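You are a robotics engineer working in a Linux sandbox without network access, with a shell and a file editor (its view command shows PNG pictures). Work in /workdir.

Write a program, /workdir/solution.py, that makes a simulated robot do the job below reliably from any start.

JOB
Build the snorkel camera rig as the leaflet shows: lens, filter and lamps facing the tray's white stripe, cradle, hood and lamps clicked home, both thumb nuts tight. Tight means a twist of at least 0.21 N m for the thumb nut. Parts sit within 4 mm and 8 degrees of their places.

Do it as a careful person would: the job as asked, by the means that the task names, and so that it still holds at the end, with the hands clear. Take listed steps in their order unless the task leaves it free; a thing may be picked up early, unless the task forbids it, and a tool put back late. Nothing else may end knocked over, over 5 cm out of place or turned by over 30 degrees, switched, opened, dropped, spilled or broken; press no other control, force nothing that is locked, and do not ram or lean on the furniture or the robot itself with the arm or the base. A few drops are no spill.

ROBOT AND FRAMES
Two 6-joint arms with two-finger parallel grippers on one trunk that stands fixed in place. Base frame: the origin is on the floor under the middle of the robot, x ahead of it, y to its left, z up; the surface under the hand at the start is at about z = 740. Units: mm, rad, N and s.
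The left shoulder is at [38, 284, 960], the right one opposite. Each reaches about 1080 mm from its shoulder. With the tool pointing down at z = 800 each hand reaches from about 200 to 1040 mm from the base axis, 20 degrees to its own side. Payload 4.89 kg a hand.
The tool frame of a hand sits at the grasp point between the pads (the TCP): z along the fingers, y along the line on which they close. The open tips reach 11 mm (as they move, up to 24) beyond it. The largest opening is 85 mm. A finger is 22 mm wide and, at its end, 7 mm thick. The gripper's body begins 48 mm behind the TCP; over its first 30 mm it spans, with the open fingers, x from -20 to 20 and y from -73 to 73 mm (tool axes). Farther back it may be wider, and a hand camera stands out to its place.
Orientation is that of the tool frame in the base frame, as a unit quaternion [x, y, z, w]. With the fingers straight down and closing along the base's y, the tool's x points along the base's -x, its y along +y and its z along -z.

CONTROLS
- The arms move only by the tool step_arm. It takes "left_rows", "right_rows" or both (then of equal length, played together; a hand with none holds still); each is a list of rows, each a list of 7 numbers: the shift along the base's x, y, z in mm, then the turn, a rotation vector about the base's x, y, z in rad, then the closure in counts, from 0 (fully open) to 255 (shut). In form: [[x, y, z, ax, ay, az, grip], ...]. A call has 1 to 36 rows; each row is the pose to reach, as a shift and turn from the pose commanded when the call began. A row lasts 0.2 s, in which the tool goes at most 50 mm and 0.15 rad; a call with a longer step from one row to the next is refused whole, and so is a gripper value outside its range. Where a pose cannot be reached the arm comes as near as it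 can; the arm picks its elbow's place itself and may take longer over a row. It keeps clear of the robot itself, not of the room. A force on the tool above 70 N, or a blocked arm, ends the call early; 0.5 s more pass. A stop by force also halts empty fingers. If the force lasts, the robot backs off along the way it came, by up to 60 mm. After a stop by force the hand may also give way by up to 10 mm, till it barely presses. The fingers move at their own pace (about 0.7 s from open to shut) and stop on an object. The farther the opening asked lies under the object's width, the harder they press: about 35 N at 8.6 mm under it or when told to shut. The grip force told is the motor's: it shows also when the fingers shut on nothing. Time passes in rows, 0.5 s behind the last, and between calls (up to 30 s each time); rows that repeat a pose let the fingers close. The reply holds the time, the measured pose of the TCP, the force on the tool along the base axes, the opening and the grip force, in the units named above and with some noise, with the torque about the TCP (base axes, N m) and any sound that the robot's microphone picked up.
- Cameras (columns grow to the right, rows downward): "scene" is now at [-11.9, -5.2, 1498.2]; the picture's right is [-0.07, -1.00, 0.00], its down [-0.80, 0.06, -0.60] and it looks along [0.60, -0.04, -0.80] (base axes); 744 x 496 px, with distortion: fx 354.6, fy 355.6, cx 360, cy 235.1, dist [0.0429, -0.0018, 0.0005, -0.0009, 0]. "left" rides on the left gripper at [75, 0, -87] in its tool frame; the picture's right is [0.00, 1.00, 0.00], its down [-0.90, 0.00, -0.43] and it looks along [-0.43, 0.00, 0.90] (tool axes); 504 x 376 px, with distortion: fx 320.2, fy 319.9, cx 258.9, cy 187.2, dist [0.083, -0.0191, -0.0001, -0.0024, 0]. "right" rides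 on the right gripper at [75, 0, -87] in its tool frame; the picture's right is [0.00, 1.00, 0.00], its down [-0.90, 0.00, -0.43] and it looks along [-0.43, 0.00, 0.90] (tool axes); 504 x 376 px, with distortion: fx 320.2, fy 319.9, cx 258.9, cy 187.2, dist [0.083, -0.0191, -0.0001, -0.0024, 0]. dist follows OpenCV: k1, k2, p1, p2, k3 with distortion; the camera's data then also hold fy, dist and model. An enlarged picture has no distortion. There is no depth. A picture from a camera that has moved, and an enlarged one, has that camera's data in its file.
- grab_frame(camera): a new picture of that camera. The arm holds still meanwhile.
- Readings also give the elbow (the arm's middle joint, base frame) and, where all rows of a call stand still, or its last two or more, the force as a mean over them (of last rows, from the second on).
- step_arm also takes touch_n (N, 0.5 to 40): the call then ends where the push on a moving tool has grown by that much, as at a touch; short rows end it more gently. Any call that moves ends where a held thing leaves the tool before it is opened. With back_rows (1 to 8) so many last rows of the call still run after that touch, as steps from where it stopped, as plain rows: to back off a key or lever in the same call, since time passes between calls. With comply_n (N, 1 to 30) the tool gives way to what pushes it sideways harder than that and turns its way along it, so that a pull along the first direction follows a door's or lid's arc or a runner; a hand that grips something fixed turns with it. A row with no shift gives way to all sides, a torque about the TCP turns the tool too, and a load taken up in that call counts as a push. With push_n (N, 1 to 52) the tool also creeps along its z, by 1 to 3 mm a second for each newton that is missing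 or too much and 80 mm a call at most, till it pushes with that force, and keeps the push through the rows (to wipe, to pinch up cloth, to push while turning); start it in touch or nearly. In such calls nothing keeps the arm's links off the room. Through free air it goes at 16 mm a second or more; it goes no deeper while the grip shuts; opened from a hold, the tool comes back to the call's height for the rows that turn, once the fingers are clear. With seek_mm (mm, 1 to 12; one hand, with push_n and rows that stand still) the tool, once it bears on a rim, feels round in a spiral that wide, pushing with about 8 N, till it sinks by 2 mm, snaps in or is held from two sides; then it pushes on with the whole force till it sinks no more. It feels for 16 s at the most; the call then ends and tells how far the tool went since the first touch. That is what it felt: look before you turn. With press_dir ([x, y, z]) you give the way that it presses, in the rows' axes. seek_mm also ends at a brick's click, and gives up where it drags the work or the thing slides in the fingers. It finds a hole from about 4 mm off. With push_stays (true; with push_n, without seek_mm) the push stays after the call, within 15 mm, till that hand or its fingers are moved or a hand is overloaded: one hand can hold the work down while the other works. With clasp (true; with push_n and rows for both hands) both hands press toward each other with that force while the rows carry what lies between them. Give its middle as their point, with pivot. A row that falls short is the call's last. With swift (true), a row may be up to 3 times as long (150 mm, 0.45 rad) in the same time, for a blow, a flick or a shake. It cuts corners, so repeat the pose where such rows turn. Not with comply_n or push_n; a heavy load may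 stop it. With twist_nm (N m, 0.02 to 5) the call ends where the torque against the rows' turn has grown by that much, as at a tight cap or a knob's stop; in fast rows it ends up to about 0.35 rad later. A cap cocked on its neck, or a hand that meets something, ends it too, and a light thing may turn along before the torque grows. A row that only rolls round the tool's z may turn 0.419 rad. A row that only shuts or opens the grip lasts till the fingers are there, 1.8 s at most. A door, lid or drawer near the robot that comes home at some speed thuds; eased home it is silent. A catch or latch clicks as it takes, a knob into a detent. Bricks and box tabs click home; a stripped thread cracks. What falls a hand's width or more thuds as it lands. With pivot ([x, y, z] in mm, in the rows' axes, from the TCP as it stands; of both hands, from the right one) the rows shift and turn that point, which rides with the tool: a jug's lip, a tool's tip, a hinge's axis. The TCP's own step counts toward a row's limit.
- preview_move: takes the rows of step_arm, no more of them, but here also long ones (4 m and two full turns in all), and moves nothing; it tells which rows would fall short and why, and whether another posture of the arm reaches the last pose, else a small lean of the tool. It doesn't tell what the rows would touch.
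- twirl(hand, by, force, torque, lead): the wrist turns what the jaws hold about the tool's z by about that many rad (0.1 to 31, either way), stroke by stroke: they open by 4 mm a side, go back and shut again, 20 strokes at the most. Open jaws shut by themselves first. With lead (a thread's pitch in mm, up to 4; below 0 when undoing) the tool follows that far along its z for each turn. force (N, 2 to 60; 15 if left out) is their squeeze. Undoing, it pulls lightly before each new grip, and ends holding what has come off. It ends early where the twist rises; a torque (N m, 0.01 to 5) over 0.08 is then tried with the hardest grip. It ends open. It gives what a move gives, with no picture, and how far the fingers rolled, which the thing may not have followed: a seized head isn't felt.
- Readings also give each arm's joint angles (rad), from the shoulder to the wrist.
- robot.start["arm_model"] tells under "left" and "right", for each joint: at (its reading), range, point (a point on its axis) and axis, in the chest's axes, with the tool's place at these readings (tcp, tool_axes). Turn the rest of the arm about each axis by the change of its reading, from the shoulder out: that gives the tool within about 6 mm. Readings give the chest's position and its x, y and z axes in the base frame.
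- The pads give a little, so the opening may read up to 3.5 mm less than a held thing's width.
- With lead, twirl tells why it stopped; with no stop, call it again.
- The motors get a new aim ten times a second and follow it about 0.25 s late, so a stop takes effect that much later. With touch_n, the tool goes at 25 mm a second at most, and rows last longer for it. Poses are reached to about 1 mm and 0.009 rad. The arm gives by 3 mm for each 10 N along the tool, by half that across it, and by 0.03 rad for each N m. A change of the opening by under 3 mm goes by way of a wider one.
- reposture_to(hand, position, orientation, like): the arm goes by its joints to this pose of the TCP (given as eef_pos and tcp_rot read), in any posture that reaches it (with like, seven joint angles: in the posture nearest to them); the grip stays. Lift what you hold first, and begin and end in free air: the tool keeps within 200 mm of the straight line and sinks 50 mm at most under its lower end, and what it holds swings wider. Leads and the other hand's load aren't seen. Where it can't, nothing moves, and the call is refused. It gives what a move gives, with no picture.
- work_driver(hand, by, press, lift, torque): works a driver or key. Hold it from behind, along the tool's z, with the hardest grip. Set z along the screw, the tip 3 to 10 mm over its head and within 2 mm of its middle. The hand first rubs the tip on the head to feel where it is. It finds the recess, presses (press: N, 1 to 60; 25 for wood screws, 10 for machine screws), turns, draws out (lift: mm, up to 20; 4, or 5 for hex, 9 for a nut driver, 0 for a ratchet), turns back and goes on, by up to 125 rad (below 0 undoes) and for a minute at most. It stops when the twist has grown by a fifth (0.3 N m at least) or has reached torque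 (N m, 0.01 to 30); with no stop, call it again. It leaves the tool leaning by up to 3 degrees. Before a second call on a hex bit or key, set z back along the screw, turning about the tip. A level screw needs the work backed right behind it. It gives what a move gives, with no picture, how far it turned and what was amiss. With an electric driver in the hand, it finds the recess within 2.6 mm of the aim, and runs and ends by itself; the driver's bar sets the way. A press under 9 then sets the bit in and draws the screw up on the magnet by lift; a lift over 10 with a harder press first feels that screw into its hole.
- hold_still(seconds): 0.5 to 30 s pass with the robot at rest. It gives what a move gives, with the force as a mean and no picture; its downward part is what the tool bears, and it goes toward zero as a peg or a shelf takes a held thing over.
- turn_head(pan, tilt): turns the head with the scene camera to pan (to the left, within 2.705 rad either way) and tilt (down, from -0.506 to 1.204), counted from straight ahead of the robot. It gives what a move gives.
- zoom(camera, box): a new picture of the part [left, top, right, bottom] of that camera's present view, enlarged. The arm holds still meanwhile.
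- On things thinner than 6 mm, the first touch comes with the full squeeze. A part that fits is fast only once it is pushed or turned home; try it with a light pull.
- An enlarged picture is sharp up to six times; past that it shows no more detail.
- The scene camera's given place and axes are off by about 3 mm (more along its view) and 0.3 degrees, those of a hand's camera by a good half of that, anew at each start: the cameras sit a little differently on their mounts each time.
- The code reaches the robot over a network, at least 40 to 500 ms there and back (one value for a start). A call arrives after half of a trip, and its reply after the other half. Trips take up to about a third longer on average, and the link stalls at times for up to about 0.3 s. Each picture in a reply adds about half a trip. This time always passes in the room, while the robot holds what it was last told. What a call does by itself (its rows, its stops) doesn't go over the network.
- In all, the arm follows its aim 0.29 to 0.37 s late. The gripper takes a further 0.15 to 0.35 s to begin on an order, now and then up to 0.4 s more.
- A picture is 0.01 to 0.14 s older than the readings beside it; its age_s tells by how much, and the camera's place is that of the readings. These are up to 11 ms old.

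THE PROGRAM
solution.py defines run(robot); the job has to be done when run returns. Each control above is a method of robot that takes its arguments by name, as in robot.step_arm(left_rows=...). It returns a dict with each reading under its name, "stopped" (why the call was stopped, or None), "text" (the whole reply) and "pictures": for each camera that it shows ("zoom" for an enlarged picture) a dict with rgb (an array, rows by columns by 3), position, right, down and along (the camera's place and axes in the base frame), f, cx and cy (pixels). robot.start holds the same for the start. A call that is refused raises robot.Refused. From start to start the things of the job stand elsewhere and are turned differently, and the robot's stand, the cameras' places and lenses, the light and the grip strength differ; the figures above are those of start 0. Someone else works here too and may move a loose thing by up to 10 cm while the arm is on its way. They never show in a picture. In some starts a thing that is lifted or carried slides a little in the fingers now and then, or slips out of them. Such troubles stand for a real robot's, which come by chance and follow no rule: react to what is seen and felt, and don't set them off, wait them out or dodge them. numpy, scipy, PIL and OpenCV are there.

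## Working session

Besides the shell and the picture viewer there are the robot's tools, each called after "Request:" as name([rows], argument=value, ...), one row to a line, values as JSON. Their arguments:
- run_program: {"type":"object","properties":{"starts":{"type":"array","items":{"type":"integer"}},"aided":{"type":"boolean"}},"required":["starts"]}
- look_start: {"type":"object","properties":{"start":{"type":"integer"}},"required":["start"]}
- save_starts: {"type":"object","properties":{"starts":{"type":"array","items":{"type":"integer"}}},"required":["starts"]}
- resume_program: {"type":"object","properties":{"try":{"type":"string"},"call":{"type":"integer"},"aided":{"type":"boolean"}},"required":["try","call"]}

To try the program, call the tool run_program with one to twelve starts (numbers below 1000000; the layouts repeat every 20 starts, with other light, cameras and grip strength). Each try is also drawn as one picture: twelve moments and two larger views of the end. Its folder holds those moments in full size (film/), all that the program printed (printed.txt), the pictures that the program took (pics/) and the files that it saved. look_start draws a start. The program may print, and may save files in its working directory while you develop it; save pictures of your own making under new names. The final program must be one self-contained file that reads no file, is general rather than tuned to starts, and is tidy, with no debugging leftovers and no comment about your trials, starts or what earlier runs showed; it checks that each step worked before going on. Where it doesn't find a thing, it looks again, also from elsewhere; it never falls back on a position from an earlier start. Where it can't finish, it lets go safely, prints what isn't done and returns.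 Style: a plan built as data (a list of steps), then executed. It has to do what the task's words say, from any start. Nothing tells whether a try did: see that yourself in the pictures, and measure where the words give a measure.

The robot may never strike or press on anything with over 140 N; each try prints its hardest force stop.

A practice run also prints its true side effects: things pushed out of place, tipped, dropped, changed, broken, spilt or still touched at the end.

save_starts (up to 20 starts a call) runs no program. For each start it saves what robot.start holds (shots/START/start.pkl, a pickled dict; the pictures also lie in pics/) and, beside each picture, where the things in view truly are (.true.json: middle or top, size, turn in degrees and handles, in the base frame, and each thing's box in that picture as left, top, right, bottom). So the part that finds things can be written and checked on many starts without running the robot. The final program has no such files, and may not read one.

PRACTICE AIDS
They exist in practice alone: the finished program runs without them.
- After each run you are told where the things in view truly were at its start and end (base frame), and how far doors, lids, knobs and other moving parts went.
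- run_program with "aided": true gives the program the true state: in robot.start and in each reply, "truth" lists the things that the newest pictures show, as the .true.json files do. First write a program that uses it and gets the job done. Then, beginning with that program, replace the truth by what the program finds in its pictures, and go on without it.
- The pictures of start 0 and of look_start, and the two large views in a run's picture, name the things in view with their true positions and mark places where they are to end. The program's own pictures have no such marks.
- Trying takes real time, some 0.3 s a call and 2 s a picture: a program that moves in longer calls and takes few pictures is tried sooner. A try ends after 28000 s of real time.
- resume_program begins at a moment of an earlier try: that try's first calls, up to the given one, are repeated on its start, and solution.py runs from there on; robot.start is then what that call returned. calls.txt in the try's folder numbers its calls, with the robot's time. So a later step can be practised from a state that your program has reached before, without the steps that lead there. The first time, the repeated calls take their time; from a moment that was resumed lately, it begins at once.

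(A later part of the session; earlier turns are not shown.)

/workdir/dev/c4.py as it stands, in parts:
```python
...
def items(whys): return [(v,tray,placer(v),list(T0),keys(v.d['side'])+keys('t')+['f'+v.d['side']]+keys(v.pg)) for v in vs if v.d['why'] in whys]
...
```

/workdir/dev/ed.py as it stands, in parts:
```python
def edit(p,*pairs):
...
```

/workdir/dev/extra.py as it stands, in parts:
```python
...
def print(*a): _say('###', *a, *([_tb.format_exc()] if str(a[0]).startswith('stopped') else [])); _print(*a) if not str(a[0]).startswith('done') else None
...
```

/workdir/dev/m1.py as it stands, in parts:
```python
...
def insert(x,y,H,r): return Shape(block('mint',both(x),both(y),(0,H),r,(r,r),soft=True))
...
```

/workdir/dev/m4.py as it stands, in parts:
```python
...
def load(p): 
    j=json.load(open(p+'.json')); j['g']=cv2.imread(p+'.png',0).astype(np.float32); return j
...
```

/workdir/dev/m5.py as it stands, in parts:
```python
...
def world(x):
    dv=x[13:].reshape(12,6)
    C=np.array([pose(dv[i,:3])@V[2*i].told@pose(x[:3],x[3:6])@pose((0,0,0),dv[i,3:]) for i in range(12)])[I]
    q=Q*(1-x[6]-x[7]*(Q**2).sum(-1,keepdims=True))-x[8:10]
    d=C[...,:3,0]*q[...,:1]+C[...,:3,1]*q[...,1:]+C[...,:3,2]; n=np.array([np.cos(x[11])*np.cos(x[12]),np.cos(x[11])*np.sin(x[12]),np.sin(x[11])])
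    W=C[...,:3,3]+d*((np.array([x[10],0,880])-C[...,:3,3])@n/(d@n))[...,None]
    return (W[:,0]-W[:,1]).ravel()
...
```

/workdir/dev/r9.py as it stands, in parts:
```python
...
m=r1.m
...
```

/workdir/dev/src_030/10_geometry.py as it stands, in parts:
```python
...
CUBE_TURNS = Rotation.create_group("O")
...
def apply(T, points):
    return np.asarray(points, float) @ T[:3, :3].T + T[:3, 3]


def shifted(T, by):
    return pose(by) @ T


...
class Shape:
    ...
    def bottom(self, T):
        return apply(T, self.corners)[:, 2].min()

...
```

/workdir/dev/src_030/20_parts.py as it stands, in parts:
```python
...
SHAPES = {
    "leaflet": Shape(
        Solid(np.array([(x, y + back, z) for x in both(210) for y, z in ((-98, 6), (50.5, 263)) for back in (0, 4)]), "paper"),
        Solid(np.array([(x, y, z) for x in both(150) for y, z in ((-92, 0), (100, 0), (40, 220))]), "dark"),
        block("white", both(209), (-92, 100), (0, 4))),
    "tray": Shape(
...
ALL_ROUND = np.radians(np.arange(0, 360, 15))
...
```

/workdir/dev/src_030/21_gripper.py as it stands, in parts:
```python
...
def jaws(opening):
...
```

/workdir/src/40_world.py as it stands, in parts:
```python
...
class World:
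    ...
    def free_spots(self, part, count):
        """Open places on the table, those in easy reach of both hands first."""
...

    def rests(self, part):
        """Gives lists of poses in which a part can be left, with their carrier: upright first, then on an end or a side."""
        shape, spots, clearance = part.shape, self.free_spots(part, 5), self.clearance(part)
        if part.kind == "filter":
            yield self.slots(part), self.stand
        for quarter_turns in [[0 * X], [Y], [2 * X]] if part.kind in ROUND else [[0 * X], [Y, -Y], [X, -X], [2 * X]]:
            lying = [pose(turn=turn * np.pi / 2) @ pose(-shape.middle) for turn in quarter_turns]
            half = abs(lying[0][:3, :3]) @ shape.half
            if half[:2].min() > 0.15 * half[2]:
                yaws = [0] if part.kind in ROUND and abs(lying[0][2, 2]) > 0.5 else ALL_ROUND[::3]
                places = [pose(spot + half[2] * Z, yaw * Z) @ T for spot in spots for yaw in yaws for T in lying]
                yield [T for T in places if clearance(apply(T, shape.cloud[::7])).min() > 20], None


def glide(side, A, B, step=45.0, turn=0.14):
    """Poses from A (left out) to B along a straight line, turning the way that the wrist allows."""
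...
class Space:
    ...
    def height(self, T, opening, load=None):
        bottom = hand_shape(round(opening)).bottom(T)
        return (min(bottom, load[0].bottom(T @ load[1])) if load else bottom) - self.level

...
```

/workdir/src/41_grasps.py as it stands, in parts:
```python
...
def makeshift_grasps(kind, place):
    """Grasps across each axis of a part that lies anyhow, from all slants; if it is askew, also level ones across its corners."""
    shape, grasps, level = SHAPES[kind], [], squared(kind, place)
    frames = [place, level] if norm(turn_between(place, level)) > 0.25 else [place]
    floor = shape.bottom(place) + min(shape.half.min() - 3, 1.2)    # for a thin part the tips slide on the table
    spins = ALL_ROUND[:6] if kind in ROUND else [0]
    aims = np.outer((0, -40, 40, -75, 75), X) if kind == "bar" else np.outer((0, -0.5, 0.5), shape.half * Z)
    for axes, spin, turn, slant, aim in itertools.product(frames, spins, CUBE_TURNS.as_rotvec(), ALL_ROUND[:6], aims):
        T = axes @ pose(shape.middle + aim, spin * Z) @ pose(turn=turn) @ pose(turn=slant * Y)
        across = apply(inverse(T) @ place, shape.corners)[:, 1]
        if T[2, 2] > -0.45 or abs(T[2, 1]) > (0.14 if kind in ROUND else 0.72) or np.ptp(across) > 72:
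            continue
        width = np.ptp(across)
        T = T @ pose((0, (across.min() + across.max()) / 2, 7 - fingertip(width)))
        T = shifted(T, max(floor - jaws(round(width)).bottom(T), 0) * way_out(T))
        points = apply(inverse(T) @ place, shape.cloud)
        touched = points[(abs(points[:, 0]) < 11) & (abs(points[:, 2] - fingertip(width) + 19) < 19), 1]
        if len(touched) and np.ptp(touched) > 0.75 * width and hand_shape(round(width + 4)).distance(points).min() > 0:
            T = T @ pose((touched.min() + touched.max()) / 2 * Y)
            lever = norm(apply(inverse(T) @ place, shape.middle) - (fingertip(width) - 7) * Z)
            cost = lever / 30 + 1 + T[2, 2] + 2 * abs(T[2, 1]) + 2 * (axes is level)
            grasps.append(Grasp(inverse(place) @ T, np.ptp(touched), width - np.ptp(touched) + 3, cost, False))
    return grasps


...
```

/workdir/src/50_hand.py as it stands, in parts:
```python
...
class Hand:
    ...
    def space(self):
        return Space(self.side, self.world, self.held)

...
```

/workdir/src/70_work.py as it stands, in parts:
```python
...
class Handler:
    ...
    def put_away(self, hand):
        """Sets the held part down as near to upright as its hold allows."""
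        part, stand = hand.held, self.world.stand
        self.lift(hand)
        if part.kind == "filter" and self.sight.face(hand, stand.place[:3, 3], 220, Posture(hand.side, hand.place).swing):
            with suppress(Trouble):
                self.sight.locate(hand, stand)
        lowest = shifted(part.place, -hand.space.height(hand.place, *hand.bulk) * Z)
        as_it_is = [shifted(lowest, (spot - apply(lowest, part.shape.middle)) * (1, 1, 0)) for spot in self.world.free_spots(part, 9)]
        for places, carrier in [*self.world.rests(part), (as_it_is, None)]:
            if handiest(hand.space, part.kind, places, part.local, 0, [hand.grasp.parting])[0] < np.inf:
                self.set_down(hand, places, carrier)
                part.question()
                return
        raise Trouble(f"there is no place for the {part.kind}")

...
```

```bash
cd /workdir && cat src/60_sight.py
```

```text
# ----------------------------------------------------------------------------
# Looking
# ----------------------------------------------------------------------------

LEVEL_MOVE = np.array([1, 1, 0, 0, 0, 0.02])
SLIDE = frame((0, 0, 0), Z, X, Y)   # the pads' plane, as the xy-plane of a frame in the tool
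MOUNT_DOUBT = [2, 2, 2, 0.004, 0.004, 0.004]
POSTURE_DOUBT = [0.3, 0.3, 0.3, 0.0015, 0.0015, 0.0015]    # how far an arm stands off its readings


class Sight:
    def __init__(self, link, world, hands):
        self.link, self.world, self.hands = link, world, hands
        self.scene_mount = np.eye(4)
        self.table_colour = {}

    def colours(self, camera, view, others, wholly=True):
        """The view's colours, less the pixels of the robot and of these other things."""
        view.blockers = [(thing.shape, thing.place) for thing in others]
        uv = grid(*[np.linspace(0, n - 1, 40) for n in view.size])
        points = view.at_height(uv, self.world.level)
        bare = (self.world.inland(points) > 10) & ~view.blocked(points)
        if bare.sum() > 150 or camera not in self.table_colour:
            self.table_colour[camera] = np.median(np.log(sample(view.rgb, uv[bare] if bare.any() else uv) + 12), 0)
        colours = Colours(view, self.table_colour[camera])
        for shape, T in view.fixtures + view.blockers:
            colours.cover(shape, T, wholly)
        return colours

    def over_table(self, view):
        """A mask of the pixels that have the table behind them."""
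        pixels = grid(*[np.arange(n) for n in view.size])
        return (self.world.inland(view.at_height(pixels, self.world.level)) > -25).reshape(view.size).T

    def search(self, colours, thing, shape):
        """Where a thing stands, anywhere on the table in this view; None if it doesn't show."""
        if thing is self.world.leaflet:
            foot = colours.foot_of_print(self.world.level)
            facing = pose(foot, -np.pi / 2 * Z) @ pose(-shape.low[1] * Y)
            return best(colours.judge(shape, [trace(colours.view, shape, facing, 70, 0.5)]))
        turn = 0 if thing.kind in ROUND else np.pi
        judged = []
        for spot in colours.spots(shape, self.world.level + shape.middle[2], 4 if turn else 8):
            T = pose((*spot[:2], self.world.level))
            if self.world.inland(T[None, :3, 3])[0] > -10:
                judged += colours.judge(shape, colours.guesses(shape, T, max(12, 0.6 * shape.radius), turn))
        return best(judged)

    def survey(self):
        """Finds all that stands on the table with the scene camera; gives its view."""
        world = self.world
        for hand in self.hands:
            hand.park()
        self.link.call("turn_head", pan=0.0, tilt=0.92)
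        quarters = itertools.product([(-0.8, 0.02), (-0.02, 0.8)], [(-0.55, 0.0), (-0.04, 0.51)])
        view = View(stitch([self.link.zoom("scene", *zip(*quarter)) for quarter in quarters]), self.scene_mount)
        colours = self.colours("scene", view, [])
        for hand in self.hands:
            posture = Posture(hand.side, hand.place)
            colours.open[view.shadow(posture.shoulder + posture.limbs)] = 0
        rim = colours.rim_of_table()
        world.outline = ConvexHull(view.at_height(rim, world.level)[:, :2]).equations
        table = cv2.fillConvexPoly(np.zeros_like(colours.open), rim, 1)

        shapes = {thing: world.whole(thing) for thing in world.carried_by(None)}
        before = {thing: thing.place for thing in shapes}
        for stayed in (True, False, False):
            for thing, shape in list(shapes.items()):
                if not stayed:
                    thing.put(self.search(colours, thing, shape))
                    thing.studied = thing.upset = False
                elif thing.place is not None and not thing.upset:
                    thing.put(best(colours.judge(shape, [thing.place])))
                if thing.place is not None:
                    colours.cover(shape, thing.place)
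                    view.blockers.append((shapes.pop(thing), thing.place))
                    if thing.leads or thing.upset:
                        thing.question()
                if thing is world.leaflet and (thing.place is not None or not stayed):
                    colours.open &= table
        for thing, shape in shapes.items():
            thing.leads = (*colours.spots(shape, world.level + 15, 3), *thing.leads)
            thing.put(before[thing])
            thing.question()
        for thing in (world.leaflet, world.tray, world.stand):
            if thing in shapes:
                self.find_standing(thing)
        return view

    def sweep(self, thing):
        """Gives the colours of views of the hands' cameras, all over the table."""
        targets = grid(np.arange(340, 1100, 230.0), np.arange(-690, 700, 230.0), [self.world.level])
        targets = targets[self.world.inland(targets) > -80]
        for target in sorted(targets, key=lambda target: (target[1] > 0, target[0], abs(target[1]))):
            hand = self.nearer_hand(pose(target))
            if self.face(hand, target, 460, Posture(hand.side, tool_pose(target, 0)).swing, -0.1):
                yield self.colours(hand.side, hand.look(), self.world.known(thing, *self.world.carried_by(thing)))

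    def find_standing(self, thing):
        """Looks all over the table for the leaflet, the tray or the stand."""
        places = (self.search(colours, thing, self.world.whole(thing)) for colours in self.sweep(thing))
        thing.put(next((place for place in places if place is not None), thing.place))
        thing.leads = ()
        if thing.place is None:
            raise Trouble(f"no {thing.kind} is to be seen")

    def find_part(self, part, seats):
        """Looks for a part that may lie anyhow, or have one of these poses: by its leads, then all over the table."""
        more = (spot for colours in self.sweep(part) for spot in colours.spots(part.shape, self.world.level + 15, 1))
        middles, tried = [apply(seat, part.shape.middle) for seat in seats], []
        likely = [middle for middle in middles if any(norm((middle - lead)[:2]) < 15 for lead in part.leads)]
        for lead in itertools.chain(likely, part.leads, more):
            if self.world.inland(lead[None])[0] > -100 and all(norm(lead - other) > 50 for other in tried):
                tried.append(lead)
                if self.inspect(part, lead, seats):
                    middle = apply(part.place, part.shape.middle)
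                    if norm(middle - lead) < 80 or self.inspect(part, middle, seats):
                        part.leads = ()
                        return
                    part.put(None)
        raise Trouble(f"no {part.kind} is to be seen")

    def inspect(self, part, target, seats):
        """Looks for a part round the target, from three sides; tells whether it is there."""
        world, shape, hand = self.world, part.shape, self.nearer_hand(pose(target))
        hand.opening, swing = 85.0, Posture(hand.side, tool_pose(target, 0)).swing
        seen = [self.colours(hand.side, hand.look(), world.known(part), wholly=False) for turn in (-1.7, 0, 1.7)
                if self.face(hand, target, 230 + shape.radius, swing + turn, -0.05)]
        for colours in seen:
            colours.open &= self.over_table(colours.view)
        before = [] if part.place is None else [part.place]
        place = any_pose(seen, part.kind, world.level, before + seats, Space(hand.side, world, part).can_lie) if len(seen) > 1 else None
        if place is None:
            return False
        either_way = place, shape.turned(place, np.pi * X)
        if part.kind == "insert":
            place = max(either_way, key=partial(ink, [colours.view for colours in seen]))
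        elif part.kind in REVERSIBLE:
            place = max(either_way, key=lambda T: T[:3, 2] @ sum([P[:3, 2] for P in before], 0.3 * Z))
        part.put(place)
        part.studied, part.upset = False, place[2, 2] < 0.9999 or abs(place[2, 3] - world.level) > 0.1
        for slot in world.slots(part):
            if distance_moved(shape, slot, place) < 9:
                part.put(slot, world.stand)
                part.upset = False
        return True

    def in_view(self, T, thing):
        """Whether the camera of a tool with this pose would see much of a thing."""
        camera, points = T @ LENS_MOUNT, apply(thing.place, thing.shape.skin[0][:100])
        local = apply(inverse(camera), points)
        seen = (abs(local[:, :2]) < local[:, 2:] * (0.75, 0.55)).all(1)
        for other in self.world.known(thing, *self.world.carried_by(thing)):
            back = inverse(other.place)
            seen &= ~other.shape.hides(apply(back, points), apply(back, camera[:3, 3]))
        return seen.mean() > 0.4

    def outlook(self, hand, thing, T):
        """The pose T if a hand's camera has the thing in view from there, else one from which it has."""
        yaw, middle = np.arctan2(*T[1::-1, 1]) - np.pi / 2, apply(thing.place, thing.shape.middle)
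        others = (hand.space.vantage(middle, 230, yaw + turn, 0, *hand.bulk) for turn in (0, 1.5, -1.5, 3))
        return next((P for P in itertools.chain([T], others) if P is not None and self.in_view(P, thing)), T)

    def face(self, hand, target, distance, yaw, tilt=0.0):
        """Takes a hand's camera to where it faces the target; tells whether there is such a place."""
        goal = hand.space.vantage(target, distance, yaw, tilt, *hand.bulk)
        if goal is not None:
            with suppress(NoWay):
                self.make_way(hand)
                hand.travel(goal)
                return True
        return False

    def make_way(self, hand):
        for other in self.hands:
            if other is not hand:
                other.park()

    def locate(self, hand, thing, turn=0.2):
        """Finds a thing on the table in a new view of the hand's camera; gives that view."""
        view, shape = hand.look(), self.world.whole(thing)
        colours = self.colours(hand.side, view, self.world.known(thing, *self.world.carried_by(thing)))
        turn = 0 if thing.kind in ROUND else turn
        place = best(colours.judge(shape, [thing.place]) + colours.judge(shape, colours.guesses(shape, thing.place, 20, turn)))
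        if place is None:
            place, found = self.refit(view, thing, 4 * LEVEL_MOVE, (3, 2, 1.2, 0.7))
            if found < 0.55:
                place, thing.studied = self.search(colours, thing, shape), False
        if place is None:
            raise Trouble(f"the {thing.kind} is not where it was")
        thing.put(place)
        thing.put(self.refit(view, thing, 2 * LEVEL_MOVE, (1.6, 1.0, 0.6, 0.35))[0])
        return view

    def locate_part(self, hand, part):
        """The same for a part, which may be in the stand or lie anyhow."""
        if part.upset:
            self.confirm(hand, part, 8)
            return
        view = self.locate(hand, part.carrier or part)
        if part.carrier:
            view.blockers = [(thing.shape, thing.place) for thing in self.world.known(part)]
            part.put(settle([view], part.shape, part.place, LEVEL_MOVE / 2, (1.2, 0.7, 0.4))[0], part.carrier)

    def confirm(self, hand, thing, tolerance=3):
        """Makes sure that a thing has stayed where it was found."""
        place, found = self.refit(hand.look(), thing, LEVEL_MOVE, (1.2, 0.7, 0.4))
        if found < 0.35 or distance_moved(thing.shape, place, thing.place) > tolerance:
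            if thing.upset:
                thing.lose()
            raise Trouble(f"the {thing.kind} has moved")
        thing.put(place)

    def study(self, part):
        """Looks at a part's front or back, which tells for sure which way it faces."""
        hand = self.nearer_hand(part.place)
        swing = Posture(hand.side, tool_pose(part.place[:3, 3], 0)).swing
        yaw = swing + wrap(2 * (heading(part.place) + np.pi / 2 - swing)) / 2
        if self.face(hand, apply(part.place, part.shape.middle), 230, yaw, -0.3):
            self.locate(hand, part, np.pi)
        part.studied = True

    def nearer_hand(self, T):
        return min(self.hands, key=lambda hand: abs(T[1, 3] - 420 * SIDES[hand.side]))

    def gauge(self, hand):
        """Finds how a hand's camera sits, from its fingers and the tray seen from all round; gives the tray's pose."""
        tray, views = self.world.tray, []
        for yaw, tilt, distance in ((-1.9, 0.1, 280), (0, -0.35, 330), (1.9, 0.1, 280)):
            swing = Posture(hand.side, tool_pose(tray.place[:3, 3], 0)).swing
            if self.face(hand, tray.place[:3, 3] + 50 * Z, distance, swing + yaw, tilt):
                views.append(self.locate(hand, tray, 0.1))
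        fingers, pads = hand.look(), {side: pad(hand.width, side) for side in (-1, 1)}
        fingers.fixtures = []

        def unpack(x):
            return pose(x[:3], x[3:6]), tray.place @ pose(x[6:9], x[9] * Z)

        def sightings(x):
            mount, place = unpack(x)
            return ([(view, tray.shape, inverse(view.told @ mount @ pose(*error)) @ place)
                     for view, error in zip(views, x[11:].reshape(-1, 2, 3))]
                    + 3 * [(fingers, pads[side], inverse(LENS_MOUNT @ mount) @ pose(side * x[10] * Y)) for side in pads])

        x, found = fit(sightings, MOUNT_DOUBT + [3, 3, 2, 0.02, 0.15] + POSTURE_DOUBT * len(views), (3.5, 2.5, 1.6, 1, 0.6, 0.4, 0.3))
        if found < 0.35:
            raise Trouble(f"the views of the {hand.side} camera don't agree")
        hand.mount, place = unpack(x)
        return place

    def calibrate(self, scene):
        """Brings the three cameras and both arms into one frame."""
        world, tray = self.world, self.world.tray
        first, places = tray.place, [self.gauge(hand) for hand in self.hands]
        place = np.mean(places, 0)
        place = pose(place[:3, 3], heading(place) * Z)
        for hand, seen in zip(self.hands, places):
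            hand.offset = (place - seen)[:3, 3]
        error = (place - first)[:3, 3] * (norm((place - first)[:3, 3]) < 25 or Z)
        self.scene_mount = inverse(scene.told) @ shifted(scene.camera, error)
        for thing in world.carried_by(None):
            if thing.place is not None:
                thing.put(shifted(thing.place, error))
        tray.put(place)
        world.level, tray.doubt = place[2, 3], 0

    def refit(self, view, thing, sigma, spreads):
        """A known thing's pose as this view shows it, and the share of its edges found."""
        view.blockers = [(other.shape, other.place) for other in self.world.known(thing) if other.kind != "hood"]
        about = pose(apply(thing.place, thing.shape.middle)) if thing.upset else None
        return settle([view], thing.shape, thing.place, sigma, spreads, about)

    def measure_tray(self, hand):
        """Finds the tray anew from above; gives the view."""
        tray = self.world.tray
        now = np.arctan2(*hand.place[1::-1, 1]) - np.pi / 2
        if not self.face(hand, tray.place[:3, 3] + 70 * Z, 310, now + wrap(2 * (heading(tray.place) + np.pi / 2 - now)) / 2):
            raise Trouble("the tray can't be looked at")
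        view = hand.look()
        place, found = self.refit(view, tray, 3 * LEVEL_MOVE, (2.5, 1.6, 1.0, 0.6, 0.4))
        if found < 0.5:
            view = self.locate(hand, tray)
            place, found = self.refit(view, tray, LEVEL_MOVE, (1.0, 0.6, 0.4))
        tray.put(place)
        return view

    def aim(self, hand, holder):
        """The tray's pose as a hand sees it from over a seat, or that which the seat's holder implies; None if it has moved."""
        view, tray = hand.look(), self.world.tray
        place, found = self.refit(view, tray, (0.6, 0.6, 0.4, 0, 0, 0.003), (1.6, 1.0, 0.6, 0.4))
        if found < 0.3:
            return None
        if holder:
            seen, found = self.refit(view, holder, (0.7, 0.7, 0, 0, 0, 0.01), (1.2, 0.8, 0.5, 0.35))
            if found > 0.4:
                return seen @ inverse(holder.local)
        return place

    def shows(self, view, part):
        place, found = self.refit(view, part, (1, 1, 1, 0, 0, 0.02), (1.6, 1.0, 0.6))
        return found > 0.3 and distance_moved(part.shape, place, part.place) < 4

    def is_seated(self, hand, part):
        """Whether a part shows at its place on the tray, from above or else from nearer by."""
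        if self.shows(self.measure_tray(hand), part):
            return True
        for turn in (0, np.pi):
            yaw = heading(part.place) + np.pi / 2 + turn
            if self.face(hand, apply(part.place, part.shape.middle), 220, yaw, -0.1) and self.shows(hand.look(), part):
                return True
        return False

    def measure_hold(self, hand):
        """Finds how the held part sits between the fingers; tells whether it showed."""
        part = hand.held
        view = hand.look(apply(part.place, part.shape.corners))
        pads = hand.place @ SLIDE
        loose, firm = (5, 5, 0.7, 0.03, 0.03, 0.15), (0.4, 0.3, 0.2, 0.005, 0.005, 0.005)
        starts = [part.place] + self.colours(hand.side, view, []).guesses(part.shape, part.place, 18, 0.6, pads)
        slipped = [settle([view], part.shape, T, loose, (1.6, 0.9, 0.5, 0.3), pads) for T in starts]
        stayed = settle([view], part.shape, part.place, firm, (0.9, 0.5, 0.3), pads)
        place, found = max([stayed] + slipped, key=lambda option: option[1] - min(0.03 * distance_moved(part.shape, option[0], part.place), 0.12))
        if found > 0.3:
            part.put(place, hand)
        return found > 0.3
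```

```bash
cd /workdir && export OMP_NUM_THREADS=1 OPENBLAS_NUM_THREADS=1 && cp -r src dev/src_032 && cat > /tmp/e1.py <<'EOF'
import sys; sys.path.insert(0,'dev')
from ed import edit
edit('src/40_world.py',
('''    def rests(self, part):
        """Gives lists of poses in which a part can be left, with their carrier: upright first, then on an end or a side."""
        shape, spots, clearance = part.shape, self.free_spots(part, 5), self.clearance(part)
''','''    def rests(self, part, bottom=np.inf):
        """Gives lists of poses in which a part can be left, with their carrier.

        Upright comes first, then on an end or a side, and last as it is, with what holds it reaching down to `bottom`."""
        shape, spots, clearance = part.shape, self.free_spots(part, 5), self.clearance(part)
'''),
('''.min() > 20], None
''','''.min() > 20], None
        foot = (*apply(part.place, shape.middle)[:2], min(shape.bottom(part.place), bottom))
        yield [shifted(part.place, spot - foot) for spot in self.free_spots(part, 9)], None
'''))
edit('src/70_work.py',
('''        lowest = shifted(part.place, -hand.space.height(hand.place, *hand.bulk) * Z)
        as_it_is = [shifted(lowest, (spot - apply(lowest, part.shape.middle)) * (1, 1, 0)) for spot in self.world.free_spots(part, 9)]
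        for places, carrier in [*self.world.rests(part), (as_it_is, None)]:
''','''        for places, carrier in self.world.rests(part, self.world.level + hand.space.height(hand.place, *hand.bulk)):
'''))
EOF
python /tmp/e1.py && ONLY="135 591" python dev/r9.py insert,filter s 032_start4; cat /tmp/t4.py
```

```text
032_start4 135 insert True [721.3  27.9 787.9] [-0.   -0.83  0.56] UPSET [([722.0, 28.0, 787.0], -90.0, 55)] 12s
    pick left effort 4.4 w 48.9 play 3.3 tool up [-0. -0. -1.] in part [ -0. -12.  28.] [ 0.   0.8 -0.6] -> group 4 effort 0.5 [-0. -1.  1.] tool up [-0. -0. -1.]
    5s
032_start4 591 filter True [713.4 -23.  755.4] [-0.01  1.    0.  ] UPSET [([713.0, -24.0, 756.0], 170.0, 90)] 8s
    salvage 1 False
    salvage 0 False
    shove False
    7s
import sys,pickle,os; sys.path.insert(0,'dev')
import r9,numpy as np
m=r9.m; np.set_printoptions(suppress=True,precision=2)
for kind,ns,target in r9.groups('032_start4'):
    if ns[0] not in (135,591): continue
    B,part,V=r9.setup('032_start4',kind,ns,target)
    f='/tmp/pp%d.pkl'%ns[0]
    if not os.path.exists(f): B.sight.inspect(part,target,[]); pickle.dump(part.place,open(f,'wb'))
    part.put(pickle.load(open(f,'rb'))); part.upset=True
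    G=m.makeshift_grasps(kind,part.place); tr=m.inverse(B.world.tray.place); print(kind,len(G))
    sp={s:m.Space(s,B.world,part) for s in m.SIDES}; seen=set()
    for g in G:
        T=part.place@g.tool; L=tr@T
        if abs(L[1,1])<.9 or abs(L[2,1])>.1 or tuple(L.round().flat) in seen: continue
        seen.add(tuple(L.round().flat))
        gaps={t.kind:round(float(m.hand_shape(round(g.opening)).distance(m.apply(m.inverse(T)@t.place,t.shape.cloud)).min()),1) for t in B.world.known(part)}
        print('w %.1f open %.1f'%(g.width,g.opening),L[:3,3],'y',L[:3,1],'z',L[:3,2],{k:v for k,v in gaps.items() if v<2},['%.1f'%s.effort(T,0,[g.opening],None) for s in sp.values()])
    if kind=='filter':
        for s in (1,-1):
            way=m.unit(s*part.place[:3,0]*(1,1,0))
            print([round(sp['left'].gap(part.shape,m.shifted(part.place,d*way)),1) for d in range(0,101,20)])
            for T in B.pushers(part,way):
              for S in sp.values():
                e=S.effort(T,0,[0],None)
                if S.room(T,0)>0: print('push',S.side,(tr@T)[:3,2],e,[round(S.room(m.shifted(T,d*way),0),1) for d in range(0,101,20)])
```

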